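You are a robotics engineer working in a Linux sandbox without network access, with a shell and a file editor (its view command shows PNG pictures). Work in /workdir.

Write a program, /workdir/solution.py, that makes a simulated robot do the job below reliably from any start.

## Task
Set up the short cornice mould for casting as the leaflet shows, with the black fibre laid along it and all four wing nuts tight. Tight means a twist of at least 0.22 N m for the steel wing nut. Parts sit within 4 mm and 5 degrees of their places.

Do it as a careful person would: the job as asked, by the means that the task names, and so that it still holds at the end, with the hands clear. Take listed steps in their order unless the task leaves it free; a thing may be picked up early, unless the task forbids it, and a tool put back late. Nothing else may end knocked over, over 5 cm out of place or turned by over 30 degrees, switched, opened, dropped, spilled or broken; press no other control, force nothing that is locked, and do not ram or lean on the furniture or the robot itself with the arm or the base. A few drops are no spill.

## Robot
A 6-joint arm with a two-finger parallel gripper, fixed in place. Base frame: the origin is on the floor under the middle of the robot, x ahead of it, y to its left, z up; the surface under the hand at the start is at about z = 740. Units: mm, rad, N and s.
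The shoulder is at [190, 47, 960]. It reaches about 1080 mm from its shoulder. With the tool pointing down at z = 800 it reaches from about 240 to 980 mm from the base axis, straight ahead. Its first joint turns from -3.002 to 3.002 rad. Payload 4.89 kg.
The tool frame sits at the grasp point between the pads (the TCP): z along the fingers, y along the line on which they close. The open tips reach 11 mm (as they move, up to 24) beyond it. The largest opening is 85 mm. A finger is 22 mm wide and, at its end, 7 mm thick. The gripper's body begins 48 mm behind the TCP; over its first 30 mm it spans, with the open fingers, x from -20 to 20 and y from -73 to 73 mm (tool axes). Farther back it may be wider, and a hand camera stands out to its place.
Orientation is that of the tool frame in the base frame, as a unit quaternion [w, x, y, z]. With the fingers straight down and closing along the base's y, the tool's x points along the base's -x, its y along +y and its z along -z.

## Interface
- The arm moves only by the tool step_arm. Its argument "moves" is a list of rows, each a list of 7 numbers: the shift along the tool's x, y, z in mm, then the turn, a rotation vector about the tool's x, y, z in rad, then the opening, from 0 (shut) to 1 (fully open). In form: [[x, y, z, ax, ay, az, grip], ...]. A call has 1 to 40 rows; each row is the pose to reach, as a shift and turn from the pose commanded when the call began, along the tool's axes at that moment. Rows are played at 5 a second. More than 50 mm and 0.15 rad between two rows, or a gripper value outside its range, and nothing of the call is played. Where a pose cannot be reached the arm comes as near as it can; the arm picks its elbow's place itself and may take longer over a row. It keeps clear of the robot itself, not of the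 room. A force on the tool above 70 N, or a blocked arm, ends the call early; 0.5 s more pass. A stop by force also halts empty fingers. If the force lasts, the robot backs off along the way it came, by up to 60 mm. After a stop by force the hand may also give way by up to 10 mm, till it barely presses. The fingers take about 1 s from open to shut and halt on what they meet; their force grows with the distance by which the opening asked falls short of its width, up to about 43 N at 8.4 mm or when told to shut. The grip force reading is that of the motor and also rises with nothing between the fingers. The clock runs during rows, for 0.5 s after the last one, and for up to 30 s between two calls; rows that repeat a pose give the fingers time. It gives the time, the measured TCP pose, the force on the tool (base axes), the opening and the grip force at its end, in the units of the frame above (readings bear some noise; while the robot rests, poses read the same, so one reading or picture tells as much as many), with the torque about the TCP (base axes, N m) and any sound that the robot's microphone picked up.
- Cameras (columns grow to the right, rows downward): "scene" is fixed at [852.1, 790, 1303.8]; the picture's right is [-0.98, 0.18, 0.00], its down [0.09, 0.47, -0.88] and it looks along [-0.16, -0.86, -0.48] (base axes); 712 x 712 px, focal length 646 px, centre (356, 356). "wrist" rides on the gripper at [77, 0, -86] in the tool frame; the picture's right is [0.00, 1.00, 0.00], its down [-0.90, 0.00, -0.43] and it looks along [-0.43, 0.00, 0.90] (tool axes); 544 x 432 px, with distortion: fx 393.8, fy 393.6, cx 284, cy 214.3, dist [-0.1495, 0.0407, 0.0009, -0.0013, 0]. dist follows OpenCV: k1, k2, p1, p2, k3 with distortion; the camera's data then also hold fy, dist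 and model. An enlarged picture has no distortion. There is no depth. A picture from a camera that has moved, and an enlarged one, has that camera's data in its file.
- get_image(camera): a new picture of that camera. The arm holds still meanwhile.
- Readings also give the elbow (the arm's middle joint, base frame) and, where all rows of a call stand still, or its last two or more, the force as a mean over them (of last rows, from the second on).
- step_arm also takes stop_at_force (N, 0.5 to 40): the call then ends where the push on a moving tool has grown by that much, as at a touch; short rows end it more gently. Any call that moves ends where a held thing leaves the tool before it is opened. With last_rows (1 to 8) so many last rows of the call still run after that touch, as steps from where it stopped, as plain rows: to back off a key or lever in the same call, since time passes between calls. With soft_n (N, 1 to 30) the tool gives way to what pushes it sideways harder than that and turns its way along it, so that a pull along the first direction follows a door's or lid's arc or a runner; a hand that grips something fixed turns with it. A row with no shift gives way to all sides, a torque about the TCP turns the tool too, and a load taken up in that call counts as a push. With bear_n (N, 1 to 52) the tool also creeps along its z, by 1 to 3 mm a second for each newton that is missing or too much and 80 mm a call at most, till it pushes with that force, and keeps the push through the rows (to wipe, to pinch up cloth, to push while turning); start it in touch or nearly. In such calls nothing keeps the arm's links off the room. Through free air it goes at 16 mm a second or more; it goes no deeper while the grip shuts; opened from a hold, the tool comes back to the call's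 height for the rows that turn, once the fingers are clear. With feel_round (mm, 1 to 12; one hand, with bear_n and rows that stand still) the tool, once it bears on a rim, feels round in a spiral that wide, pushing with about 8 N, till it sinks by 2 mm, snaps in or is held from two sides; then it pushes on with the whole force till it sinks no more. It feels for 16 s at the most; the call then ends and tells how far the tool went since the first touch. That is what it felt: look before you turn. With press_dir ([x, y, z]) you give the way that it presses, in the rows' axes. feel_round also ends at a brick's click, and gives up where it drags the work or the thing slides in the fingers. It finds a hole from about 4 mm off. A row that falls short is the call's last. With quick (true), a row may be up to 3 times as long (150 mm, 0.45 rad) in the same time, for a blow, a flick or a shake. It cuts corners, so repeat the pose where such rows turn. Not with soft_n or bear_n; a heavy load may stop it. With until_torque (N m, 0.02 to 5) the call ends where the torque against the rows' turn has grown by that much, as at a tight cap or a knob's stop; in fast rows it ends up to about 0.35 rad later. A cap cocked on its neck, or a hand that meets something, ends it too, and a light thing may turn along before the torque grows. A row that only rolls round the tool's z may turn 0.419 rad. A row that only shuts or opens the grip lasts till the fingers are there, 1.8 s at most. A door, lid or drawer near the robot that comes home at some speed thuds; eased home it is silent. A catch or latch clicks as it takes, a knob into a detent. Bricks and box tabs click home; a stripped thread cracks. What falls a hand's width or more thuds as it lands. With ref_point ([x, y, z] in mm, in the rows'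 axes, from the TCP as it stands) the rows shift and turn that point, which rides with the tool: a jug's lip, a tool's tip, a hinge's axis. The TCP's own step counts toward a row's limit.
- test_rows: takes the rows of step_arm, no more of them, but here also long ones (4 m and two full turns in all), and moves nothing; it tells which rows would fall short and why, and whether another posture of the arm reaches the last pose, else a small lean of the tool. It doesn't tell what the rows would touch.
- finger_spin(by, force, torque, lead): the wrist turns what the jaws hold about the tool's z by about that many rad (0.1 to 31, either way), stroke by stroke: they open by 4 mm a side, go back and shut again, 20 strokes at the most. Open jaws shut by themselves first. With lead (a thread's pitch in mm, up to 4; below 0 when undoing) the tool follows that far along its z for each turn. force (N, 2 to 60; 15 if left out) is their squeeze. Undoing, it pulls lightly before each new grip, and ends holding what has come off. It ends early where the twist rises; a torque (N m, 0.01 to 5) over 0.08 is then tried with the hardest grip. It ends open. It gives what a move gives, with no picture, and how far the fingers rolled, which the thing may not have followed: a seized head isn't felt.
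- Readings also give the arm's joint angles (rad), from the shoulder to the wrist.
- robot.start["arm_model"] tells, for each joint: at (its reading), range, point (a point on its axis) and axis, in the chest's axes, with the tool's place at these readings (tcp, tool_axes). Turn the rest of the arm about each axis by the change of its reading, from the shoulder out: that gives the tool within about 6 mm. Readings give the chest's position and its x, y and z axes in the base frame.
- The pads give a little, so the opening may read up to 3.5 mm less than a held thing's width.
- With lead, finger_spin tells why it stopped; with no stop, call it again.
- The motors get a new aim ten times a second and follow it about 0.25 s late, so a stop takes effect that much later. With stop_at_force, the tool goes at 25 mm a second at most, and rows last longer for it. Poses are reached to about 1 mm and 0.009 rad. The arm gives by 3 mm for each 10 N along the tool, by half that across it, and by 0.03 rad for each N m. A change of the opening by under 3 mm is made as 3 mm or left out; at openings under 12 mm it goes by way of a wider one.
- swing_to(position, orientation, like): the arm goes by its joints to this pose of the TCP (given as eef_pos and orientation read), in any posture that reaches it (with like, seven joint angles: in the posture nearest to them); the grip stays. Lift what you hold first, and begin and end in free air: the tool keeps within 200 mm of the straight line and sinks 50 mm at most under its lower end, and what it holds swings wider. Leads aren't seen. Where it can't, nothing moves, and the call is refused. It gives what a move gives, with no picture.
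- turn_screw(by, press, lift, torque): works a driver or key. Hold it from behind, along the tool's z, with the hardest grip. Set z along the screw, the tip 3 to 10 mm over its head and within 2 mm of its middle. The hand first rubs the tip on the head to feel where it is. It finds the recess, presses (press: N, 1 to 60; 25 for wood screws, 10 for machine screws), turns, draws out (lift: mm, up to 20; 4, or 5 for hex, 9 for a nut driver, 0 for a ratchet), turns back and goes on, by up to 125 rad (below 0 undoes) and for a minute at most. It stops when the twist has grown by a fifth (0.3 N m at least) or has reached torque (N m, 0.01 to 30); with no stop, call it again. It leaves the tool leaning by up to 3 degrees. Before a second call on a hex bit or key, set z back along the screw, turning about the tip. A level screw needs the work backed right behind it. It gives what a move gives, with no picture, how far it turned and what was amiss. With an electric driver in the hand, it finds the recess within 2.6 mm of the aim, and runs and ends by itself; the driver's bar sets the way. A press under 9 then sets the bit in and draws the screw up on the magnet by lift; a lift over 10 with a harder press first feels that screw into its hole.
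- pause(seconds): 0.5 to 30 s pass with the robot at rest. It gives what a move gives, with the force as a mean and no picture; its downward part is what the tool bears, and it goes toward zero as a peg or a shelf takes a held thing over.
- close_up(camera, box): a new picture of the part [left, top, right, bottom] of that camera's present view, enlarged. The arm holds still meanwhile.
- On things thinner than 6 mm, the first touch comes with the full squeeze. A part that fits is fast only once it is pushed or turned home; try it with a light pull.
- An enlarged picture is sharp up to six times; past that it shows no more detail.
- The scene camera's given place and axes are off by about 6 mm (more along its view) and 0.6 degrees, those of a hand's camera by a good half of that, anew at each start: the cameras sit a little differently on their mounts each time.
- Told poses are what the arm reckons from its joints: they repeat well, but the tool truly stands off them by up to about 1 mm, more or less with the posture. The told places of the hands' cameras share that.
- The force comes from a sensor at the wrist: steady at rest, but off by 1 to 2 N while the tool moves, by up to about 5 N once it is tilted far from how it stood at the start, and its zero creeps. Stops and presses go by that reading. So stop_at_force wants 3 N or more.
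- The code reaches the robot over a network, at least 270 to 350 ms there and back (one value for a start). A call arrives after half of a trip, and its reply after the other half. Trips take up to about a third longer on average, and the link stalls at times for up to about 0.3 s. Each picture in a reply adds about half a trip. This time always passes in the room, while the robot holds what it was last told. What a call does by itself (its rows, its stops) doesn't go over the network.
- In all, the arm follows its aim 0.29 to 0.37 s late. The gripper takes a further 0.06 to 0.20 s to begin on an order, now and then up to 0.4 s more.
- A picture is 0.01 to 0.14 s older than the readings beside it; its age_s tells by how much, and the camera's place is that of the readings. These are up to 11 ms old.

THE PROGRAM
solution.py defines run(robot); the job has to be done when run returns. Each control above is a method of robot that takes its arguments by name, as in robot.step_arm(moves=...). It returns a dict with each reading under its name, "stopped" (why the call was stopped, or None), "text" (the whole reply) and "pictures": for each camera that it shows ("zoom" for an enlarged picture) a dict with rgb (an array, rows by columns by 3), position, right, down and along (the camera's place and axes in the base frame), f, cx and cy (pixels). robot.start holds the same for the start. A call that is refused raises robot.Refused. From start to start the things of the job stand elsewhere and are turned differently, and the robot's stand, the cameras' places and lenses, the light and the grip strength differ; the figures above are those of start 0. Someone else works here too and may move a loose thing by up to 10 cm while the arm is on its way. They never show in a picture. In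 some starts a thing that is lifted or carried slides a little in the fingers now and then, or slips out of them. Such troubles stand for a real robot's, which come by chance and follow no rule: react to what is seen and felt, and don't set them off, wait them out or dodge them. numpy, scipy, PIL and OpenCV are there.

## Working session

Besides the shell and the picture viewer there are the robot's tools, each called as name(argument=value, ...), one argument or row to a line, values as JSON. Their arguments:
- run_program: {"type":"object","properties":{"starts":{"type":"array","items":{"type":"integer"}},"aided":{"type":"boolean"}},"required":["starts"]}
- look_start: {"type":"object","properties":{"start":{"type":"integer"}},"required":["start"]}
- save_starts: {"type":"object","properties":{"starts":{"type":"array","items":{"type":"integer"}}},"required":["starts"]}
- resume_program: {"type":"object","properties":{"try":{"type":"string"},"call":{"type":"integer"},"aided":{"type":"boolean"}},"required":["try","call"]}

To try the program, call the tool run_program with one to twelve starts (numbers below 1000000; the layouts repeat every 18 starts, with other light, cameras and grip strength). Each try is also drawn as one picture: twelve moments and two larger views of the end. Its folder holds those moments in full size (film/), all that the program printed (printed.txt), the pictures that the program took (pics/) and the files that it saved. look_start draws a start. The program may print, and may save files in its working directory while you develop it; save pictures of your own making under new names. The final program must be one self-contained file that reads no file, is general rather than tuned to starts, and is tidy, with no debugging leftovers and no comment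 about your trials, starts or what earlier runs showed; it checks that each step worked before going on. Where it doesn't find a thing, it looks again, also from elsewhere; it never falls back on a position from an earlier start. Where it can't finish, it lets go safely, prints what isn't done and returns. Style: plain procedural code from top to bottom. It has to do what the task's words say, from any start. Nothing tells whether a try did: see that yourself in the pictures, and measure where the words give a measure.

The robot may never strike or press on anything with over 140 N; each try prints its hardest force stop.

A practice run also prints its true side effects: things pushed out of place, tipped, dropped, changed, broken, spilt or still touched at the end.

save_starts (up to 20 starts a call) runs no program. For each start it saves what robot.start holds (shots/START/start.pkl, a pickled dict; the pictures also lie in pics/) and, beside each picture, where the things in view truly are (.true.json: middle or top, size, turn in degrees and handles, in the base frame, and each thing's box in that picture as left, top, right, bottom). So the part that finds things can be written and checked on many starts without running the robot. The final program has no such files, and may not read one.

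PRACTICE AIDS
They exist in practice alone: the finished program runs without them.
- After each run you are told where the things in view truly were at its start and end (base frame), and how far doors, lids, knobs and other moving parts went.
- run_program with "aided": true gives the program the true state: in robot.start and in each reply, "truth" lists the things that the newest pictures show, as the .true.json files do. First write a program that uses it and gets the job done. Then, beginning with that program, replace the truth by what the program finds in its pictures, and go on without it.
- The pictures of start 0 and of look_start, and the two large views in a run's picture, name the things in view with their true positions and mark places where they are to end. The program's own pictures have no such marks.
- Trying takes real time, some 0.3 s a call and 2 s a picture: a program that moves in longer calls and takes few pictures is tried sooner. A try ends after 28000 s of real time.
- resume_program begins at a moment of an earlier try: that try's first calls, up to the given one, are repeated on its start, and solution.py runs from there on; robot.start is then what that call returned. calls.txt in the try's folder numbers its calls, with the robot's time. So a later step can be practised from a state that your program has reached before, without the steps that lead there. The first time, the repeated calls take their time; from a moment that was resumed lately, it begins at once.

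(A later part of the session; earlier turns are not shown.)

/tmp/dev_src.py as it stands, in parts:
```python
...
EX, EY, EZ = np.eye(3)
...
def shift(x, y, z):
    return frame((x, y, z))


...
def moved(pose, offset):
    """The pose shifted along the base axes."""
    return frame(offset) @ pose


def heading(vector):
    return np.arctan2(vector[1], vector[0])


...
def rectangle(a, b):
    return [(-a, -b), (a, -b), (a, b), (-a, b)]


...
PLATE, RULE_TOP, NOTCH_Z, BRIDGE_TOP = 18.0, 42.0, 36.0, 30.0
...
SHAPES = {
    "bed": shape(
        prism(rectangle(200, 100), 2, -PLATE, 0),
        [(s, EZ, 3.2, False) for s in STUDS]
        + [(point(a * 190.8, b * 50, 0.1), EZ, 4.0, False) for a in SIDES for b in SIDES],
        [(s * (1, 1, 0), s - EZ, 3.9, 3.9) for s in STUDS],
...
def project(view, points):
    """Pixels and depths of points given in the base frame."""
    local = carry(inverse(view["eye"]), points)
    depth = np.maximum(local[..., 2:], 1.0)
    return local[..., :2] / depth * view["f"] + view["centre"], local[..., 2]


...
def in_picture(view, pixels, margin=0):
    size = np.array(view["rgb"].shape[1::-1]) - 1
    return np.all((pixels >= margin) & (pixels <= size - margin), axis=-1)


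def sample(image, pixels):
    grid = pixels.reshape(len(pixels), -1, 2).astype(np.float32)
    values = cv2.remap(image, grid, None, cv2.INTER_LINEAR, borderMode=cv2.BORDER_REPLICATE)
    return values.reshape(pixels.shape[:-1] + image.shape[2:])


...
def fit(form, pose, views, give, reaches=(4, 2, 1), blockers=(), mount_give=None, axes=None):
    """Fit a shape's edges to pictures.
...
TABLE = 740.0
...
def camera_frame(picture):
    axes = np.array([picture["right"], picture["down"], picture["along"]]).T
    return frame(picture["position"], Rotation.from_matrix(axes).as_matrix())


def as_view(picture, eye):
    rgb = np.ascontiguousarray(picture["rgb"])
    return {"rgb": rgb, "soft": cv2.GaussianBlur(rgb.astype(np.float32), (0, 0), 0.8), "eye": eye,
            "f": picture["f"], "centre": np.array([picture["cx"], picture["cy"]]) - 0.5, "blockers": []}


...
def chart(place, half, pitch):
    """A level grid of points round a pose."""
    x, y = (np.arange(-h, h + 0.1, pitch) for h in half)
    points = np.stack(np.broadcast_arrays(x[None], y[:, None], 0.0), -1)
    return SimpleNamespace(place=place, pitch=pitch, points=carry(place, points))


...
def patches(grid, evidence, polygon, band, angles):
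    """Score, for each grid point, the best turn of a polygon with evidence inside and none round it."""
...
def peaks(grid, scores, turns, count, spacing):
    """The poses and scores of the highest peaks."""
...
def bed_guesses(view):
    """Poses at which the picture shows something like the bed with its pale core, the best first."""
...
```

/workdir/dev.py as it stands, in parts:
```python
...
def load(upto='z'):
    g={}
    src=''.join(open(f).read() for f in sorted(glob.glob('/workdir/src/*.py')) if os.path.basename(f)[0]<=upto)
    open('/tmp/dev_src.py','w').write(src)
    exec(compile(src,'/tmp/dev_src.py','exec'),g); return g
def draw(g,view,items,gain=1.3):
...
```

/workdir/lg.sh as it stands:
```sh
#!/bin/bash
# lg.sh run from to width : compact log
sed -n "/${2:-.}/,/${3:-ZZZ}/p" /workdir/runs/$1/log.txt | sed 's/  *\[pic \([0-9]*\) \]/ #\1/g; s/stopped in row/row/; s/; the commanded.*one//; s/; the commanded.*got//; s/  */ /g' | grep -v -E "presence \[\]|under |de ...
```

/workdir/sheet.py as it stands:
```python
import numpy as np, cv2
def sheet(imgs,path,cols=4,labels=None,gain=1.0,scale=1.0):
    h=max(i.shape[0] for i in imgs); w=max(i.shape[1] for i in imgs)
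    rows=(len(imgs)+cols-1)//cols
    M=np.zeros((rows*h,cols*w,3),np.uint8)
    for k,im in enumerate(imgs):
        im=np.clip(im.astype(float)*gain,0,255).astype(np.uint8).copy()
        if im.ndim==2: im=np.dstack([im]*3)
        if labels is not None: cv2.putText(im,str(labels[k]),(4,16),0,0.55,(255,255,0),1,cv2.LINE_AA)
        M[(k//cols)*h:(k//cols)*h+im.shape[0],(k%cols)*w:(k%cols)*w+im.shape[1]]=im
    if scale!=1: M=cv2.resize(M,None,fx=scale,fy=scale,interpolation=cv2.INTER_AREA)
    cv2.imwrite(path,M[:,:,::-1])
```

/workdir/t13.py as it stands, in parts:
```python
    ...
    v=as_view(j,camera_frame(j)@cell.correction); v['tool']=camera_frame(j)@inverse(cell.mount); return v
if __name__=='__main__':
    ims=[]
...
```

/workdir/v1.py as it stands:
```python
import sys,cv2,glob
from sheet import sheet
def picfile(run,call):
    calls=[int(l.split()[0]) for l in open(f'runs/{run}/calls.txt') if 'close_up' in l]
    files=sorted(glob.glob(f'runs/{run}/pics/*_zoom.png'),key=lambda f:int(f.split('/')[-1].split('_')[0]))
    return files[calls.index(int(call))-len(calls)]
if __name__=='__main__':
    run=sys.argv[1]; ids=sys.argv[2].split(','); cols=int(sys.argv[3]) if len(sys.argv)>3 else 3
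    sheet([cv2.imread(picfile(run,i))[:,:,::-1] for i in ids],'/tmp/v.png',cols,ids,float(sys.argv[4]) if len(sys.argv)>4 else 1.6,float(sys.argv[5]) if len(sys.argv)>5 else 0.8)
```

run_program(
  starts=[54,55,60,63,64,65,66,67,68,69,70,71],
)

```text
start 54: the program ran to its end; ended at 1282 s after 669 calls; force stops 0; side effects: none; picture: runs/031_start54/film.png
truly, at the start (base frame, mm): green side rule middle [578.0, -10.0, 767.0], turned 46.0 degrees; red end stop middle [740.0, 8.0, 764.0], turned -44.0 degrees; pine lath middle [534.0, -322.0, 750.0], turned -48.0 degrees; blue bridge middle [937.0, -20.0, 755.0], turned -145.0 degrees; green side rule middle [612.0, -62.0, 767.0], turned -136.0 degrees; red end stop middle [773.0, 132.0, 764.0], turned 50.0 degrees; pine lath middle [474.0, -331.0, 750.0], turned -42.0 degrees; blue bridge middle [987.0, 34.0, 755.0], turned -132.0 degrees; fibre wad middle [862.0, 157.0, 749.0], turned 118.0 degrees; fibre wad middle [972.0, 218.0, 749.0], turned 163.0 degrees; fibre wad middle [1112.0, -5.0, 749.0], turned 122.0 degrees; brass pin middle [549.0, -465.0, 763.0], turned 54.0 degrees; brass pin middle [681.0, -515.0, 763.0], turned -123.0 degrees; brass pin middle [422.0, -153.0, 763.0], turned -71.0 degrees; brass pin middle [746.0, -354.0, 763.0], turned 59.0 degrees; steel wing nut middle [359.0, -333.0, 748.0], turned 60.0 degrees
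truly, at the end (base frame, mm): green side rule middle [789.0, -222.0, 785.0], turned -135.0 degrees; red end stop middle [623.0, -278.0, 782.0], turned 45.0 degrees; pine lath middle [534.0, -322.0, 750.0], turned -48.0 degrees; blue bridge middle [937.0, -20.0, 755.0], turned -145.0 degrees; green side rule middle [683.0, -116.0, 785.0], turned 45.0 degrees; red end stop middle [848.0, -60.0, 782.0], turned 45.0 degrees; pine lath middle [474.0, -331.0, 750.0], turned -42.0 degrees; blue bridge middle [987.0, 34.0, 755.0], turned -132.0 degrees; fibre wad middle [806.0, -99.0, 799.0], turned -136.0 degrees; fibre wad middle [737.0, -169.0, 799.0], turned -135.0 degrees; fibre wad middle [1126.0, -14.0, 749.0], turned 126.0 degrees; brass pin middle [549.0, -465.0, 763.0], turned 54.0 degrees; brass pin middle [681.0, -515.0, 763.0], turned -123.0 degrees; brass pin middle [422.0, -153.0, 763.0], turned -71.0 degrees; brass pin middle [746.0, -354.0, 763.0], turned 59.0 degrees; steel wing nut middle [864.0, -146.0, 809.0], turned 167.0 degrees
FAILED right fibre wad
Not done: right fibre wad, far lath, near lath, left bridge, right bridge, far left pin, near left pin, far right pin, n

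start 55: the program ran to its end; ended at 1261 s after 642 calls; force stops 0; side effects: none; picture: runs/031_start55/film.png
truly, at the start (base frame, mm): green side rule middle [284.0, 514.0, 767.0], turned 131.0 degrees; red end stop middle [142.0, 709.0, 764.0], turned -40.0 degrees; pine lath middle [654.0, 405.0, 750.0], turned 35.0 degrees; blue bridge middle [360.0, 863.0, 755.0], turned -45.0 degrees; green side rule middle [329.0, 598.0, 767.0], turned -44.0 degrees; red end stop middle [465.0, 822.0, 764.0], turned -120.0 degrees; pine lath middle [629.0, 466.0, 750.0], turned -134.0 degrees; blue bridge middle [308.0, 859.0, 755.0], turned -44.0 degrees; fibre wad middle [79.0, 896.0, 749.0], turned 43.0 degrees; fibre wad middle [276.0, 926.0, 749.0], turned 153.0 degrees; fibre wad middle [168.0, 842.0, 749.0], turned 163.0 degrees; brass pin middle [909.0, 589.0, 763.0], turned -111.0 degrees; brass pin middle [689.0, 167.0, 763.0], turned 45.0 degrees; brass pin middle [662.0, 214.0, 763.0], turned 64.0 degrees; brass pin middle [750.0, 408.0, 763.0], turned 172.0 degrees; steel wing nut middle [674.0, 297.0, 748.0], turned -134.0 degrees
truly, at the end (base frame, mm): green side rule middle [541.0, 682.0, 785.0], turned -45.0 degrees; red end stop middle [142.0, 709.0, 764.0], turned -40.0 degrees; pine lath middle [654.0, 405.0, 750.0], turned 35.0 degrees; blue bridge middle [360.0, 863.0, 755.0], turned -45.0 degrees; green side rule middle [435.0, 576.0, 785.0], turned 135.0 degrees; red end stop middle [465.0, 822.0, 764.0], turned -120.0 degrees; pine lath middle [629.0, 466.0, 750.0], turned -134.0 degrees; blue bridge middle [308.0, 859.0, 755.0], turned -44.0 degrees; fibre wad middle [79.0, 896.0, 749.0], turned 43.0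 degrees; fibre wad middle [276.0, 926.0, 749.0], turned 153.0 degrees; fibre wad middle [168.0, 842.0, 749.0], turned 163.0 degrees; brass pin middle [689.0, 167.0, 763.0], turned 45.0 degrees; brass pin middle [662.0, 214.0, 763.0], turned 64.0 degrees; brass pin middle [750.0, 408.0, 763.0], turned 172.0 degrees; steel wing nut middle [464.0, 758.0, 809.0], turned 63.0 degrees; steel wing nut middle [798.0, 200.0, 746.0], turned -85.0 degrees
FAILED near left wing nut
Not done: near left wing nut, near right wing nut, left end stop, right end stop, left fibre wad, middle fibre wad, righ

start 60: the program ran to its end; ended at 1758 s after 962 calls; force stops 0; side effects: none; picture: runs/031_start60/film.png
truly, at the start (base frame, mm): green side rule middle [517.0, 120.0, 767.0], turned 89.0 degrees; red end stop middle [604.0, 406.0, 764.0], turned -101.0 degrees; pine lath middle [685.0, -95.0, 750.0], turned 0.0 degrees; blue bridge middle [891.0, 417.0, 755.0], turned -174.0 degrees; green side rule middle [583.0, 158.0, 767.0], turned -95.0 degrees; red end stop middle [627.0, 527.0, 764.0], turned -85.0 degrees; pine lath middle [781.0, -172.0, 750.0], turned -180.0 degrees; blue bridge middle [763.0, 452.0, 755.0], turned -90.0 degrees; fibre wad middle [533.0, 620.0, 749.0], turned -161.0 degrees; fibre wad middle [745.0, 640.0, 749.0], turned 28.0 degrees; fibre wad middle [815.0, 529.0, 749.0], turned 13.0 degrees; brass pin middle [590.0, -271.0, 763.0], turned -131.0 degrees; brass pin middle [552.0, -269.0, 763.0], turned 63.0 degrees; brass pin middle [872.0, 106.0, 763.0], turned -152.0 degrees; brass pin middle [900.0, -3.0, 763.0], turned 154.0 degrees; steel wing nut middle [893.0, -237.0, 748.0], turned -97.0 degrees
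truly, at the end (base frame, mm): green side rule middle [665.0, 149.0, 785.0], turned 90.0 degrees; red end stop middle [739.0, -8.0, 782.0], turned -90.0 degrees; pine lath middle [781.0, 151.0, 804.0], turned 90.0 degrees; blue bridge middle [740.0, 99.0, 815.0], turned 90.0 degrees; green side rule middle [814.0, 149.0, 785.0], turned -90.0 degrees; red end stop middle [741.0, 306.0, 782.0], turned -90.0 degrees; pine lath middle [698.0, 149.0, 804.0], turned -90.0 degrees; blue bridge middle [739.0, 199.0, 815.0], turned -90.0 degrees; fibre wad middle [741.0, 250.0, 799.0], turned -91.0 degrees; fibre wad middle [739.0, 48.0, 799.0], turned -89.0 degrees; fibre wad middle [741.0, 150.0, 799.0], turned -90.0 degrees; brass pin middle [759.0, 99.0, 820.0], turned -133.0 degrees; brass pin middle [719.0, 99.0, 820.0], turned 100.0 degrees; brass pin middle [719.0, 199.0, 820.0], turned -123.0 degrees; brass pin middle [759.0, 199.0, 820.0], turned 155.0 degrees; steel wing nut middle [815.0, 258.0, 809.0], turned 8.0 degrees
LOST wad 25.9 [-290.2   76.5  113.2]
The mould is set up.

start 63: the program ran to its end; ended at 591 s after 303 calls; force stops 0; side effects: none; picture: runs/031_start63/film.png
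truly, at the start (base frame, mm): green side rule middle [287.0, 458.0, 767.0], turned 137.0 degrees; red end stop middle [303.0, 863.0, 764.0], turned -33.0 degrees; pine lath middle [586.0, 369.0, 750.0], turned 46.0 degrees; blue bridge middle [292.0, 787.0, 755.0], turned -45.0 degrees; green side rule middle [327.0, 520.0, 767.0], turned -45.0 degrees; red end stop middle [128.0, 683.0, 764.0], turned 11.0 degrees; pine lath middle [629.0, 328.0, 750.0], turned 43.0 degrees; blue bridge middle [291.0, 739.0, 755.0], turned -46.0 degrees; fibre wad middle [-1.0, 789.0, 749.0], turned 27.0 degrees; fibre wad middle [149.0, 910.0, 749.0], turned -61.0 degrees; fibre wad middle [279.0, 985.0, 749.0], turned -106.0 degrees; brass pin middle [733.0, 374.0, 770.0], turned -127.0 degrees; brass pin middle [842.0, 526.0, 763.0], turned -80.0 degrees; brass pin middle [754.0, 605.0, 763.0], turned -175.0 degrees; brass pin middle [864.0, 477.0, 763.0], turned 80.0 degrees; steel wing nut middle [772.0, 234.0, 748.0], turned -32.0 degrees
truly, at the end (base frame, mm): green side rule middle [506.0, 647.0, 785.0], turned -45.0 degrees; red end stop middle [303.0, 863.0, 764.0], turned -33.0 degrees; pine lath middle [586.0, 369.0, 750.0], turned 46.0 degrees; blue bridge middle [292.0, 787.0, 755.0], turned -45.0 degrees; green side rule middle [400.0, 541.0, 785.0], turned 135.0 degrees; red end stop middle [128.0, 683.0, 764.0], turned 11.0 degrees; pine lath middle [629.0, 328.0, 750.0], turned 43.0 degrees; blue bridge middle [291.0, 739.0, 755.0], turned -46.0 degrees; fibre wad middle [-1.0, 789.0, 749.0], turned 27.0 degrees; fibre wad middle [149.0, 910.0, 749.0], turned -61.0 degrees; fibre wad middle [279.0, 985.0, 749.0], turned -106.0 degrees; brass pin middle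 [733.0, 374.0, 770.0], turned -127.0 degrees; brass pin middle [842.0, 526.0, 763.0], turned -80.0 degrees; brass pin middle [754.0, 605.0, 763.0], turned -175.0 degrees; brass pin middle [864.0, 477.0, 763.0], turned 80.0 degrees; steel wing nut middle [772.0, 234.0, 748.0], turned -32.0 degrees
FAILED far left wing nut
Not done: far left wing nut, far right wing nut, near left wing nut, near right wing nut, left end stop, right end stop,

start 64: the program ran to its end; ended at 1747 s after 958 calls; force stops 0; side effects: none; picture: runs/031_start64/film.png
truly, at the start (base frame, mm): green side rule middle [321.0, 418.0, 767.0], turned 134.0 degrees; red end stop middle [37.0, 835.0, 764.0], turned 130.0 degrees; pine lath middle [634.0, 358.0, 750.0], turned 43.0 degrees; blue bridge middle [335.0, 755.0, 755.0], turned -51.0 degrees; green side rule middle [402.0, 439.0, 767.0], turned -48.0 degrees; red end stop middle [199.0, 635.0, 764.0], turned -28.0 degrees; pine lath middle [636.0, 302.0, 750.0], turned 44.0 degrees; blue bridge middle [299.0, 813.0, 755.0], turned -46.0 degrees; fibre wad middle [92.0, 728.0, 749.0], turned 135.0 degrees; fibre wad middle [165.0, 785.0, 749.0], turned 123.0 degrees; fibre wad middle [214.0, 898.0, 749.0], turned -35.0 degrees; brass pin middle [723.0, 324.0, 763.0], turned 50.0 degrees; brass pin middle [937.0, 380.0, 763.0], turned 21.0 degrees; brass pin middle [655.0, 433.0, 757.0], turned -144.0 degrees; brass pin middle [850.0, 422.0, 763.0], turned 157.0 degrees; steel wing nut middle [668.0, 77.0, 748.0], turned 125.0 degrees
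truly, at the end (base frame, mm): green side rule middle [435.0, 505.0, 785.0], turned 135.0 degrees; red end stop middle [600.0, 448.0, 782.0], turned 135.0 degrees; pine lath middle [459.0, 531.0, 804.0], turned -45.0 degrees; blue bridge middle [524.0, 523.0, 815.0], turned -45.0 degrees; green side rule middle [541.0, 611.0, 785.0], turned -45.0 degrees; red end stop middle [377.0, 669.0, 782.0], turned -45.0 degrees; pine lath middle [517.0, 587.0, 804.0], turned -45.0 degrees; blue bridge middle [453.0, 593.0, 815.0], turned 135.0 degrees; fibre wad middle [559.0, 489.0, 799.0], turned -46.0 degrees; fibre wad middle [417.0, 628.0, 799.0], turned -44.0 degrees; fibre wad middle [488.0, 558.0, 799.0], turned -44.0 degrees; brass pin middle [438.0, 579.0, 820.0], turned -85.0 degrees; brass pin middle [539.0, 537.0, 820.0], turned 154.0 degrees; brass pin middle [509.0, 508.0, 820.0], turned 120.0 degrees; brass pin middle [467.0, 607.0, 820.0], turned -126.0 degrees; steel wing nut middle [359.0, 582.0, 809.0], turned 63.0 degrees

The mould is set up.

start 65: the program ran to its end; ended at 1903 s after 1064 calls; force stops 0; side effects: none; picture: runs/031_start65/film.png
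truly, at the start (base frame, mm): green side rule middle [335.0, 453.0, 767.0], turned 136.0 degrees; red end stop middle [189.0, 657.0, 764.0], turned -80.0 degrees; pine lath middle [670.0, 407.0, 750.0], turned 44.0 degrees; blue bridge middle [409.0, 833.0, 755.0], turned 122.0 degrees; green side rule middle [408.0, 461.0, 767.0], turned -46.0 degrees; red end stop middle [173.0, 882.0, 764.0], turned -153.0 degrees; pine lath middle [681.0, 351.0, 750.0], turned 43.0 degrees; blue bridge middle [363.0, 877.0, 755.0], turned -41.0 degrees; fibre wad middle [134.0, 752.0, 749.0], turned 160.0 degrees; fibre wad middle [25.0, 823.0, 749.0], turned 150.0 degrees; fibre wad middle [285.0, 966.0, 749.0], turned 165.0 degrees; brass pin middle [728.0, 549.0, 763.0], turned -172.0 degrees; brass pin middle [722.0, 603.0, 763.0], turned 55.0 degrees; brass pin middle [634.0, 226.0, 763.0], turned 60.0 degrees; brass pin middle [707.0, 320.0, 763.0], turned -112.0 degrees; steel wing nut middle [696.0, 244.0, 748.0], turned -94.0 degrees
truly, at the end (base frame, mm): green side rule middle [576.0, 647.0, 785.0], turned -45.0 degrees; red end stop middle [635.0, 485.0, 782.0], turned -45.0 degrees; pine lath middle [552.0, 625.0, 804.0], turned 135.0 degrees; blue bridge middle [487.0, 630.0, 815.0], turned 135.0 degrees; green side rule middle [470.0, 542.0, 785.0], turned 135.0 degrees; red end stop middle [412.0, 706.0, 782.0], turned 135.0 degrees; pine lath middle [495.0, 567.0, 804.0], turned -45.0 degrees; blue bridge middle [559.0, 558.0, 815.0], turned -45.0 degrees; fibre wad middle [524.0, 594.0, 799.0], turned -46.0 degrees; fibre wad middle [453.0, 665.0, 799.0], turned -45.0 degrees; fibre wad middle [594.0, 524.0, 799.0], turned -45.0 degrees; brass pin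 middle [544.0, 544.0, 820.0], turned 173.0 degrees; brass pin middle [473.0, 615.0, 820.0], turned 103.0 degrees; brass pin middle [574.0, 572.0, 820.0], turned -77.0 degrees; brass pin middle [501.0, 644.0, 820.0], turned -68.0 degrees; steel wing nut middle [652.0, 570.0, 809.0], turned 36.0 degrees

The mould is set up.

start 66: the program ran to its end; ended at 1662 s after 932 calls; force stops 0; side effects: none; picture: runs/031_start66/film.png
truly, at the start (base frame, mm): green side rule middle [429.0, -310.0, 767.0], turned 50.0 degrees; red end stop middle [665.0, -145.0, 764.0], turned -161.0 degrees; pine lath middle [368.0, -569.0, 750.0], turned -52.0 degrees; blue bridge middle [724.0, -507.0, 755.0], turned -53.0 degrees; green side rule middle [515.0, -325.0, 767.0], turned -135.0 degrees; red end stop middle [834.0, 53.0, 764.0], turned 175.0 degrees; pine lath middle [346.0, -622.0, 750.0], turned -45.0 degrees; blue bridge middle [887.0, -224.0, 755.0], turned 32.0 degrees; fibre wad middle [871.0, -77.0, 749.0], turned 138.0 degrees; fibre wad middle [815.0, -279.0, 749.0], turned -28.0 degrees; fibre wad middle [732.0, -46.0, 749.0], turned 95.0 degrees; brass pin middle [455.0, -784.0, 763.0], turned -152.0 degrees; brass pin middle [593.0, -697.0, 763.0], turned 118.0 degrees; brass pin middle [600.0, -618.0, 763.0], turned 163.0 degrees; brass pin middle [283.0, -812.0, 763.0], turned 19.0 degrees; steel wing nut middle [244.0, -584.0, 748.0], turned -129.0 degrees
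truly, at the end (base frame, mm): green side rule middle [541.0, -400.0, 785.0], turned 45.0 degrees; red end stop middle [704.0, -340.0, 782.0], turned -135.0 degrees; pine lath middle [565.0, -423.0, 804.0], turned 45.0 degrees; blue bridge middle [558.0, -490.0, 815.0], turned -135.0 degrees; green side rule middle [647.0, -506.0, 785.0], turned -135.0 degrees; red end stop middle [483.0, -564.0, 782.0], turned -135.0 degrees; pine lath middle [623.0, -481.0, 804.0], turned 46.0 degrees; blue bridge middle [628.0, -417.0, 815.0], turned 45.0 degrees; fibre wad middle [594.0, -452.0, 799.0], turned -134.0 degrees; fibre wad middle [523.0, -523.0, 799.0], turned -134.0 degrees; fibre wad middle [666.0, -382.0, 799.0], turned -136.0 degrees; brass pin middle [642.0, -431.0, 820.0], turned -162.0 degrees; brass pin middle [614.0, -403.0, 820.0], turned 107.0 degrees; brass pin middle [544.0, -476.0, 820.0], turned -179.0 degrees; brass pin middle [572.0, -504.0, 820.0], turned -22.0 degrees; steel wing nut middle [465.0, -476.0, 809.0], turned -61.0 degrees

The mould is set up.

start 67: the program ran to its end; ended at 1678 s after 847 calls; force stops 0; side effects: none; picture: runs/031_start67/film.png
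truly, at the start (base frame, mm): green side rule middle [319.0, 481.0, 767.0], turned 131.0 degrees; red end stop middle [68.0, 793.0, 764.0], turned 6.0 degrees; pine lath middle [629.0, 424.0, 750.0], turned 45.0 degrees; blue bridge middle [397.0, 808.0, 757.0], turned -64.0 degrees; green side rule middle [389.0, 529.0, 767.0], turned -43.0 degrees; red end stop middle [241.0, 719.0, 764.0], turned 122.0 degrees; pine lath middle [653.0, 400.0, 750.0], turned 45.0 degrees; blue bridge middle [320.0, 915.0, 755.0], turned 77.0 degrees; fibre wad middle [162.0, 729.0, 749.0], turned -127.0 degrees; fibre wad middle [232.0, 841.0, 749.0], turned -130.0 degrees; fibre wad middle [135.0, 879.0, 749.0], turned 140.0 degrees; brass pin middle [653.0, 618.0, 763.0], turned 142.0 degrees; brass pin middle [712.0, 263.0, 763.0], turned 4.0 degrees; brass pin middle [879.0, 540.0, 763.0], turned 35.0 degrees; brass pin middle [763.0, 270.0, 763.0], turned -160.0 degrees; steel wing nut middle [605.0, 217.0, 748.0], turned -9.0 degrees
truly, at the end (base frame, mm): green side rule middle [541.0, 682.0, 792.0], turned -45.0 degrees; red end stop middle [68.0, 793.0, 764.0], turned 6.0 degrees; pine lath middle [629.0, 424.0, 750.0], turned 45.0 degrees; blue bridge middle [396.0, 808.0, 757.0], turned -64.0 degrees; green side rule middle [435.0, 577.0, 785.0], turned 135.0 degrees; red end stop middle [241.0, 719.0, 764.0], turned 122.0 degrees; pine lath middle [653.0, 400.0, 750.0], turned 45.0 degrees; blue bridge middle [320.0, 915.0, 755.0], turned 77.0 degrees; fibre wad middle [162.0, 729.0, 749.0], turned -127.0 degrees; fibre wad middle [232.0, 841.0, 749.0], turned -130.0 degrees; fibre wad middle [135.0, 879.0, 749.0], turned 140.0 degrees; brass pin middle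 [653.0, 618.0, 763.0], turned 142.0 degrees; brass pin middle [712.0, 263.0, 763.0], turned 4.0 degrees; brass pin middle [879.0, 540.0, 763.0], turned 35.0 degrees; brass pin middle [763.0, 270.0, 763.0], turned -160.0 degrees; steel wing nut middle [469.0, 762.0, 821.0], turned 73.0 degrees
LOST nut 0.0 [ 315.  -140.2   73.7]
FAILED far left wing nut
Not done: far left wing nut, far right wing nut, near left wing nut, near right wing nut, left end stop, right end stop,

start 68: the program ran to its end; ended at 51 s after 18 calls; force stops 0; side effects: none; picture: runs/031_start68/film.png
truly, at the start (base frame, mm): green side rule middle [456.0, -130.0, 767.0], turned 44.0 degrees; red end stop middle [638.0, -22.0, 764.0], turned -137.0 degrees; pine lath middle [365.0, -445.0, 750.0], turned -47.0 degrees; blue bridge middle [800.0, -188.0, 755.0], turned 42.0 degrees; green side rule middle [467.0, -242.0, 767.0], turned -137.0 degrees; red end stop middle [699.0, 41.0, 764.0], turned 88.0 degrees; pine lath middle [305.0, -462.0, 750.0], turned -44.0 degrees; blue bridge middle [815.0, -102.0, 755.0], turned -149.0 degrees; fibre wad middle [877.0, -15.0, 749.0], turned -166.0 degrees; fibre wad middle [1012.0, -202.0, 749.0], turned -21.0 degrees; fibre wad middle [909.0, 87.0, 749.0], turned -20.0 degrees; brass pin middle [649.0, -452.0, 763.0], turned 27.0 degrees; brass pin middle [565.0, -711.0, 763.0], turned -112.0 degrees; brass pin middle [440.0, -464.0, 763.0], turned 35.0 degrees; brass pin middle [278.0, -612.0, 763.0], turned -180.0 degrees; steel wing nut middle [210.0, -566.0, 748.0], turned 33.0 degrees
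truly, at the end (base frame, mm): green side rule middle [456.0, -130.0, 767.0], turned 44.0 degrees; red end stop middle [638.0, -22.0, 764.0], turned -137.0 degrees; pine lath middle [365.0, -445.0, 750.0], turned -47.0 degrees; blue bridge middle [800.0, -188.0, 755.0], turned 42.0 degrees; green side rule middle [467.0, -242.0, 767.0], turned -137.0 degrees; red end stop middle [699.0, 41.0, 764.0], turned 88.0 degrees; pine lath middle [305.0, -462.0, 750.0], turned -44.0 degrees; blue bridge middle [815.0, -102.0, 755.0], turned -149.0 degrees; fibre wad middle [877.0, -15.0, 749.0], turned -166.0 degrees; fibre wad middle [1012.0, -202.0, 749.0], turned -21.0 degrees; fibre wad middle [909.0, 87.0, 749.0], turned -20.0 degrees; brass pin middle [649.0, -452.0, 763.0], turned 27.0 degrees; brass pin middle [565.0, -711.0, 763.0], turned -112.0 degrees; brass pin middle [440.0, -464.0, 763.0], turned 35.0 degrees; brass pin middle [278.0, -612.0, 763.0], turned -180.0 degrees; steel wing nut middle [210.0, -566.0, 748.0], turned 33.0 degrees

      [pic 2 ]      [pic 4 ]      [pic 6 ]      [pic 8 ]      [pic 10 ]      [pic 12 ]      [pic 14 ]      [pic 17 ]Not

start 69: the program ran to its end; ended at 1473 s after 705 calls; force stops 0; side effects: none; picture: runs/031_start69/film.png
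truly, at the start (base frame, mm): green side rule middle [304.0, 428.0, 767.0], turned 134.0 degrees; red end stop middle [178.0, 648.0, 764.0], turned 165.0 degrees; pine lath middle [597.0, 381.0, 750.0], turned 45.0 degrees; blue bridge middle [322.0, 794.0, 755.0], turned -56.0 degrees; green side rule middle [367.0, 480.0, 767.0], turned -46.0 degrees; red end stop middle [118.0, 868.0, 764.0], turned -128.0 degrees; pine lath middle [626.0, 349.0, 750.0], turned 45.0 degrees; blue bridge middle [281.0, 891.0, 755.0], turned -44.0 degrees; fibre wad middle [230.0, 969.0, 749.0], turned 67.0 degrees; fibre wad middle [99.0, 763.0, 749.0], turned 5.0 degrees; fibre wad middle [9.0, 820.0, 749.0], turned -149.0 degrees; brass pin middle [701.0, 616.0, 763.0], turned -112.0 degrees; brass pin middle [817.0, 460.0, 763.0], turned -165.0 degrees; brass pin middle [744.0, 179.0, 763.0], turned 109.0 degrees; brass pin middle [748.0, 412.0, 763.0], turned 88.0 degrees; steel wing nut middle [547.0, 191.0, 748.0], turned -18.0 degrees
truly, at the end (base frame, mm): green side rule middle [506.0, 647.0, 785.0], turned -45.0 degrees; red end stop middle [178.0, 648.0, 764.0], turned 165.0 degrees; pine lath middle [597.0, 381.0, 750.0], turned 45.0 degrees; blue bridge middle [322.0, 794.0, 755.0], turned -56.0 degrees; green side rule middle [400.0, 542.0, 785.0], turned 135.0 degrees; red end stop middle [118.0, 868.0, 764.0], turned -128.0 degrees; pine lath middle [626.0, 349.0, 750.0], turned 45.0 degrees; blue bridge middle [213.0, 477.0, 743.0], turned -52.0 degrees; fibre wad middle [230.0, 969.0, 749.0], turned 67.0 degrees; fibre wad middle [99.0, 763.0, 749.0], turned 5.0 degrees; fibre wad middle [9.0, 820.0, 749.0], turned -149.0 degrees; brass pin middle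 [701.0, 616.0, 763.0], turned -112.0 degrees; brass pin middle [817.0, 460.0, 763.0], turned -165.0 degrees; brass pin middle [744.0, 179.0, 763.0], turned 109.0 degrees; brass pin middle [748.0, 412.0, 763.0], turned 88.0 degrees; steel wing nut middle [547.0, 191.0, 748.0], turned -18.0 degrees
LOST nut 0.0 [388.   54.5 133.1]
FAILED far left wing nut
Not done: far left wing nut, far right wing nut, near left wing nut, near right wing nut, left end stop, right end stop,

start 70: the program ran to its end; ended at 767 s after 407 calls; force stops 0; side effects: none; picture: runs/031_start70/film.png
truly, at the start (base frame, mm): green side rule middle [476.0, 110.0, 767.0], turned 90.0 degrees; red end stop middle [466.0, 476.0, 764.0], turned 162.0 degrees; pine lath middle [635.0, -95.0, 750.0], turned 0.0 degrees; blue bridge middle [736.0, 417.0, 755.0], turned 77.0 degrees; green side rule middle [541.0, 149.0, 767.0], turned -87.0 degrees; red end stop middle [767.0, 637.0, 764.0], turned -74.0 degrees; pine lath middle [835.0, -112.0, 750.0], turned -89.0 degrees; blue bridge middle [539.0, 368.0, 755.0], turned 93.0 degrees; fibre wad middle [556.0, 674.0, 749.0], turned -30.0 degrees; fibre wad middle [780.0, 548.0, 749.0], turned 139.0 degrees; fibre wad middle [669.0, 522.0, 749.0], turned -172.0 degrees; brass pin middle [567.0, -205.0, 763.0], turned 38.0 degrees; brass pin middle [475.0, -311.0, 763.0], turned 168.0 degrees; brass pin middle [702.0, -136.0, 763.0], turned -149.0 degrees; brass pin middle [539.0, -154.0, 763.0], turned -67.0 degrees; steel wing nut middle [651.0, -165.0, 748.0], turned -77.0 degrees
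truly, at the end (base frame, mm): green side rule middle [765.0, 151.0, 785.0], turned -90.0 degrees; red end stop middle [466.0, 476.0, 764.0], turned 162.0 degrees; pine lath middle [635.0, -95.0, 750.0], turned 0.0 degrees; blue bridge middle [736.0, 417.0, 755.0], turned 77.0 degrees; green side rule middle [615.0, 151.0, 785.0], turned 90.0 degrees; red end stop middle [767.0, 637.0, 764.0], turned -74.0 degrees; pine lath middle [835.0, -112.0, 750.0], turned -89.0 degrees; blue bridge middle [539.0, 368.0, 755.0], turned 93.0 degrees; fibre wad middle [556.0, 674.0, 749.0], turned -30.0 degrees; fibre wad middle [780.0, 548.0, 749.0], turned 139.0 degrees; fibre wad middle [669.0, 522.0, 749.0], turned -172.0 degrees; brass pin middle [567.0, -205.0, 763.0], turned 38.0 degrees; brass pin middle [475.0, -311.0, 763.0], turned 168.0 degrees; brass pin middle [702.0, -136.0, 763.0], turned -149.0 degrees; brass pin middle [539.0, -154.0, 763.0], turned -67.0 degrees; steel wing nut middle [651.0, -165.0, 748.0], turned -77.0 degrees
FAILED far right wing nut
Not done: far right wing nut, near left wing nut, near right wing nut, left end stop, right end stop, left fibre wad, mi

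start 71: the program ran to its end; ended at 1920 s after 1060 calls; force stops 0; side effects: none; picture: runs/031_start71/film.png
truly, at the start (base frame, mm): green side rule middle [276.0, -376.0, 767.0], turned 47.0 degrees; red end stop middle [535.0, -238.0, 764.0], turned -129.0 degrees; pine lath middle [272.0, -672.0, 750.0], turned -43.0 degrees; blue bridge middle [669.0, -378.0, 755.0], turned -127.0 degrees; green side rule middle [350.0, -407.0, 767.0], turned -142.0 degrees; red end stop middle [599.0, -140.0, 764.0], turned -33.0 degrees; pine lath middle [266.0, -756.0, 750.0], turned 139.0 degrees; blue bridge middle [682.0, -326.0, 755.0], turned -135.0 degrees; fibre wad middle [861.0, -192.0, 749.0], turned 143.0 degrees; fibre wad middle [797.0, -296.0, 749.0], turned -59.0 degrees; fibre wad middle [701.0, -238.0, 749.0], turned -32.0 degrees; brass pin middle [-39.0, -806.0, 763.0], turned -179.0 degrees; brass pin middle [66.0, -759.0, 763.0], turned 176.0 degrees; brass pin middle [428.0, -730.0, 763.0], turned -108.0 degrees; brass pin middle [36.0, -708.0, 763.0], turned -148.0 degrees; steel wing nut middle [348.0, -938.0, 748.0], turned -33.0 degrees
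truly, at the end (base frame, mm): green side rule middle [400.0, -469.0, 785.0], turned 45.0 degrees; red end stop middle [564.0, -413.0, 782.0], turned -136.0 degrees; pine lath middle [424.0, -494.0, 804.0], turned -135.0 degrees; blue bridge middle [416.0, -558.0, 815.0], turned -136.0 degrees; green side rule middle [505.0, -576.0, 785.0], turned -135.0 degrees; red end stop middle [341.0, -634.0, 782.0], turned -135.0 degrees; pine lath middle [480.0, -553.0, 804.0], turned 45.0 degrees; blue bridge middle [486.0, -488.0, 815.0], turned -135.0 degrees; fibre wad middle [381.0, -594.0, 799.0], turned -136.0 degrees; fibre wad middle [452.0, -524.0, 799.0], turned -135.0 degrees; fibre wad middle [522.0, -453.0, 799.0], turned -135.0 degrees; brass pin middle [500.0, -502.0, 820.0], turned -139.0 degrees; brass pin middle [403.0, -543.0, 820.0], turned -172.0 degrees; brass pin middle [430.0, -572.0, 820.0], turned -89.0 degrees; brass pin middle [472.0, -474.0, 820.0], turned -127.0 degrees; steel wing nut middle [324.0, -547.0, 809.0], turned -74.0 degrees

The mould is set up.
```

```bash
cd /workdir; cat runs/031_start68/log.txt | cut -c1-300; cat runs/031_start68/calls.txt | cut -c1-100 | head -20; python3 v1.py 031_start68 2,4,6,8,10,12,14,17 4 1.2 0.55
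```

```text
      [pic 2 ]      [pic 4 ]      [pic 6 ]      [pic 8 ]      [pic 10 ]      [pic 12 ]      [pic 14 ]      [pic 17 ]Not done: far side rule, near side rule, far left wing nut, far right wing nut, near left wing nut, near right wing nut, left end stop, right end stop, left fibre wad, middle fibre wad
1 3.4 s step_arm
2 3.8 s close_up
3 9.3 s step_arm
4 9.6 s close_up
5 11.7 s step_arm
6 12.0 s close_up
7 15.7 s step_arm
8 16.0 s close_up
9 20.1 s step_arm
10 20.5 s close_up
11 26.6 s step_arm
12 27.0 s close_up
13 35.1 s step_arm
14 35.4 s close_up
15 45.8 s step_arm
16 47.6 s step_arm
17 47.9 s close_up
18 51.2 s step_arm
```

```bash
cd /workdir && ./lg.sh 031_start54 "found wad" "== far_side" 200 | grep -v -E "found (pin|nut)" | head -30; ./lg.sh 031_start54 "== right_fibre" ZZZ 200 | head
```

```text
 found wad 0.86 0.87 [-442.1 -107.1 -17.8] up [-0. -0. 1.]
 found wad 0.84 0.92 [-321.1 -141.3 -17.7] up [ 0. -0. 1.]
 found wad 0.84 0.97 [-382.7 149.5 -17.8] up [-0. 0. 1.]
== far_side_rule call 46 t=73 cpu=22
== right_fibre_wad call 646 t=1233 cpu=29
 fetch wad True
 pick wad cost 20.1 at [-382.7 149.5 -17.8] open 85.0 lean 0.0 G [ 1.1 10.4 30.5] [-0.2 -0.6 -0.8]
 #649 refit wad 0.95 [-0.2 0.1 0.4] [-0.1 0.1 10.8]
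 down True [-0.5 0.2 0.3] [1. 0.9 0. ]
 STOPPED 653 row 3: the held thing left the tool
 shut 0.0 10.4 [-1.1 0.8 5.8]
 retire None
 look again wad
 #658 #660 #662 suspect [-382.8 161.6 13.4] 0.87
```

View /tmp/v.png

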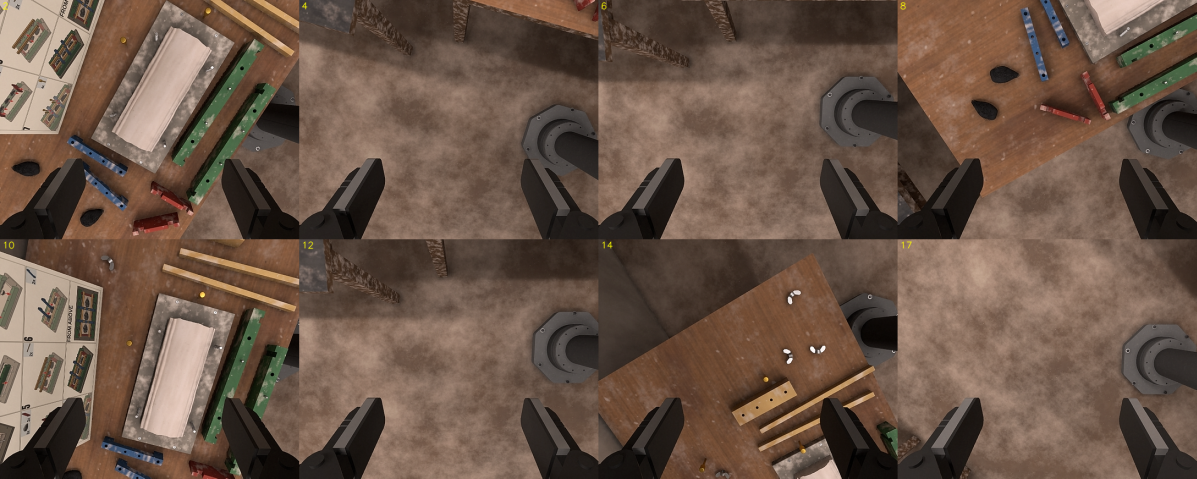

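```bash
cd /workdir && cat > t20.py <<'E'
from t13 import *
def rawview(run,call):
    f=picfile(run,call); j=json.load(open(f.replace('.png','.json'))); j['rgb']=cv2.imread(f)[:,:,::-1]
    return as_view(j,camera_frame(j))
ims=[]
for c in (2,10):
    v=rawview('031_start68',c)
    G=bed_guesses(v)
    for s,sh,p in G: print(c,round(float(s),2),round(sh,2),p[:3,3],np.degrees(heading(p[:3,0])))
    ims.append(draw(g,v,[('bed',G[0][2])]))
    p=G[0][2]
    for k in range(3):
        p,sh,_=fit(SHAPES['bed'],p,[v],(20,20,5,0,0,0.1),(12,6,3)); print(sh,p[:3,3])
sheet(ims,'/tmp/v.png',2)
for r in sorted(glob.glob('runs/031*')):
    if r.endswith('68'): continue
    v=rawview(r[5:],int([l for l in open(r+'/calls.txt') if 'close_up' in l][0].split()[0])); print(r,[(round(float(s),2),round(float(sh),2)) for s,sh,p in bed_guesses(v)])
E
python3 t20.py
```

```text
2 0.51 0.61 [ 623.72 -276.98  758.78] -134.81264651966086
2 0.46 0.52 [ 451.   -218.27  744.99] -136.60012949715156
2 0.45 0.5 [ 472.13 -370.14  762.97] -46.380508875441926
0.6706231454005934 [ 623.85 -276.66  757.83]
0.6646884272997032 [ 623.91 -276.61  757.66]
0.6735905044510386 [ 623.87 -276.63  757.78]
10 0.49 0.53 [ 583.2  -358.86  778.12] -137.0084266868806
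10 0.55 0.49 [ 536.62 -312.36  767.15] -133.94993132648133
10 0.47 0.52 [ 392.04 -272.77  749.48] -136.72540891884162
0.5128205128205128 [ 582.51 -357.83  779.82]
0.50997150997151 [ 581.47 -356.45  780.28]
0.5270655270655271 [ 581.57 -356.36  780.82]
runs/031_start54 [(0.56, 0.96), (0.47, 0.49), (0.49, 0.47)]
runs/031_start55 [(0.52, 0.96), (0.48, 0.55), (0.4, 0.58)]
runs/031_start60 [(0.6, 0.96), (0.49, 0.61), (0.44, 0.52)]
runs/031_start63 [(0.57, 0.97), (0.5, 0.71), (0.46, 0.59)]
runs/031_start64 [(0.58, 0.98), (0.46, 0.5), (0.45, 0.44)]
runs/031_start65 [(0.6, 0.93), (0.5, 0.59), (0.4, 0.44)]
runs/031_start66 [(0.43, 0.42), (0.53, 0.34), (0.36, 0.36)]
runs/031_start67 [(0.6, 0.89), (0.51, 0.47), (0.48, 0.46)]
runs/031_start69 [(0.57, 0.94), (0.48, 0.63), (0.53, 0.55)]
runs/031_start70 [(0.58, 0.95), (0.45, 0.5), (0.49, 0.45)]
runs/031_start71 [(0.6, 0.97), (0.48, 0.45), (0.46, 0.43)]
```

View /tmp/v.png

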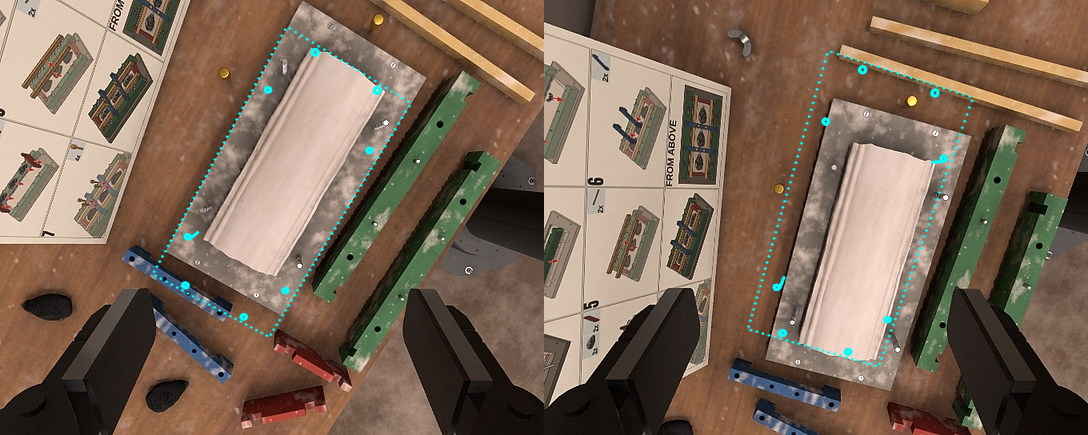

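```bash
cd /workdir && cat > t20.py <<'E'
from t13 import *
def rawview(run,call):
    f=picfile(run,call); j=json.load(open(f.replace('.png','.json'))); j['rgb']=cv2.imread(f)[:,:,::-1]
    return as_view(j,camera_frame(j))
if __name__=='__main__':
  ims=[]
  for c in (2,10):
    view=rawview('031_start68',c)
    grid = chart(shift(450, 0, TABLE + PLATE + 22), (700, 1000), 5)
    pixels, depth = project(view, grid.points)
    seen = in_picture(view, pixels) & (depth > 100)
    pale = np.log(sample(view["soft"], pixels)[..., 2] + 5)
    pale = np.where(seen, pale, pale[seen].max() if seen.any() else 0).astype(np.float32)
    disc = cv2.getStructuringElement(cv2.MORPH_ELLIPSE, (41, 41))
    evidence = np.clip(pale - cv2.morphologyEx(cv2.blur(pale, (3, 3)), cv2.MORPH_OPEN, disc), 0, 1) * seen
    scores, turns = patches(grid, evidence.astype(np.float32), rectangle(150, 55), 30, np.arange(36) * np.pi / 36)
    for pose, score in peaks(grid, scores, turns, 3, 70):
        print(pose[:3,3],score,np.degrees(heading(pose[:3,0])))
        pose = moved(pose, -22 * EZ)
        for R in ((25,12,6),(12,6,3),(6,3)):
            p,sh,_=fit(SHAPES["bed"], pose, [view], (20, 20, 5, 0, 0, 0.1),R); print('   ',R,p[:3,3],round(sh,2))
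    ims.append(np.dstack([evidence[50:250,80:280]*255]*3).astype(np.uint8))
  sheet(ims,'/tmp/v.png',2,scale=2)
E
python3 t20.py
```

```text
[450. -65. 780.] 0.5499424 45.00000125223908
    (25, 12, 6) [452.6  -91.43 771.59] 0.42
    (12, 6, 3) [448.12 -67.47 757.32] 0.33
    (6, 3) [449.98 -68.35 763.5 ] 0.31
[ 535. -315.  780.] 0.51861167 45.00000125223908
    (25, 12, 6) [ 535.5  -310.24  767.53] 0.42
    (12, 6, 3) [ 533.67 -314.57  755.62] 0.44
    (6, 3) [ 533.34 -315.35  754.53] 0.45
[ 625. -275.  780.] 0.5103869 45.00000125223908
    (25, 12, 6) [ 623.72 -276.98  758.78] 0.61
    (12, 6, 3) [ 623.86 -276.66  757.88] 0.68
    (6, 3) [ 623.95 -276.58  757.76] 0.66
[ 540. -315.  780.] 0.5527171 45.00000125223908
    (25, 12, 6) [ 536.62 -312.36  767.15] 0.49
    (12, 6, 3) [ 535.33 -313.77  759.39] 0.56
    (6, 3) [ 535.55 -314.02  756.89] 0.59
[ 435. -215.  780.] 0.53496873 39.99999883637168
    (25, 12, 6) [ 431.78 -220.85  749.92] 0.44
    (12, 6, 3) [ 439.69 -222.45  773.15] 0.41
    (6, 3) [ 439.74 -215.64  763.77] 0.37
[ 660. -170.  780.] 0.5251935 130.00000134084985
    (25, 12, 6) [ 658.42 -178.65  760.5 ] 0.36
    (12, 6, 3) [ 657.62 -178.1   764.45] 0.37
    (6, 3) [ 659.8  -172.5   759.88] 0.33
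```

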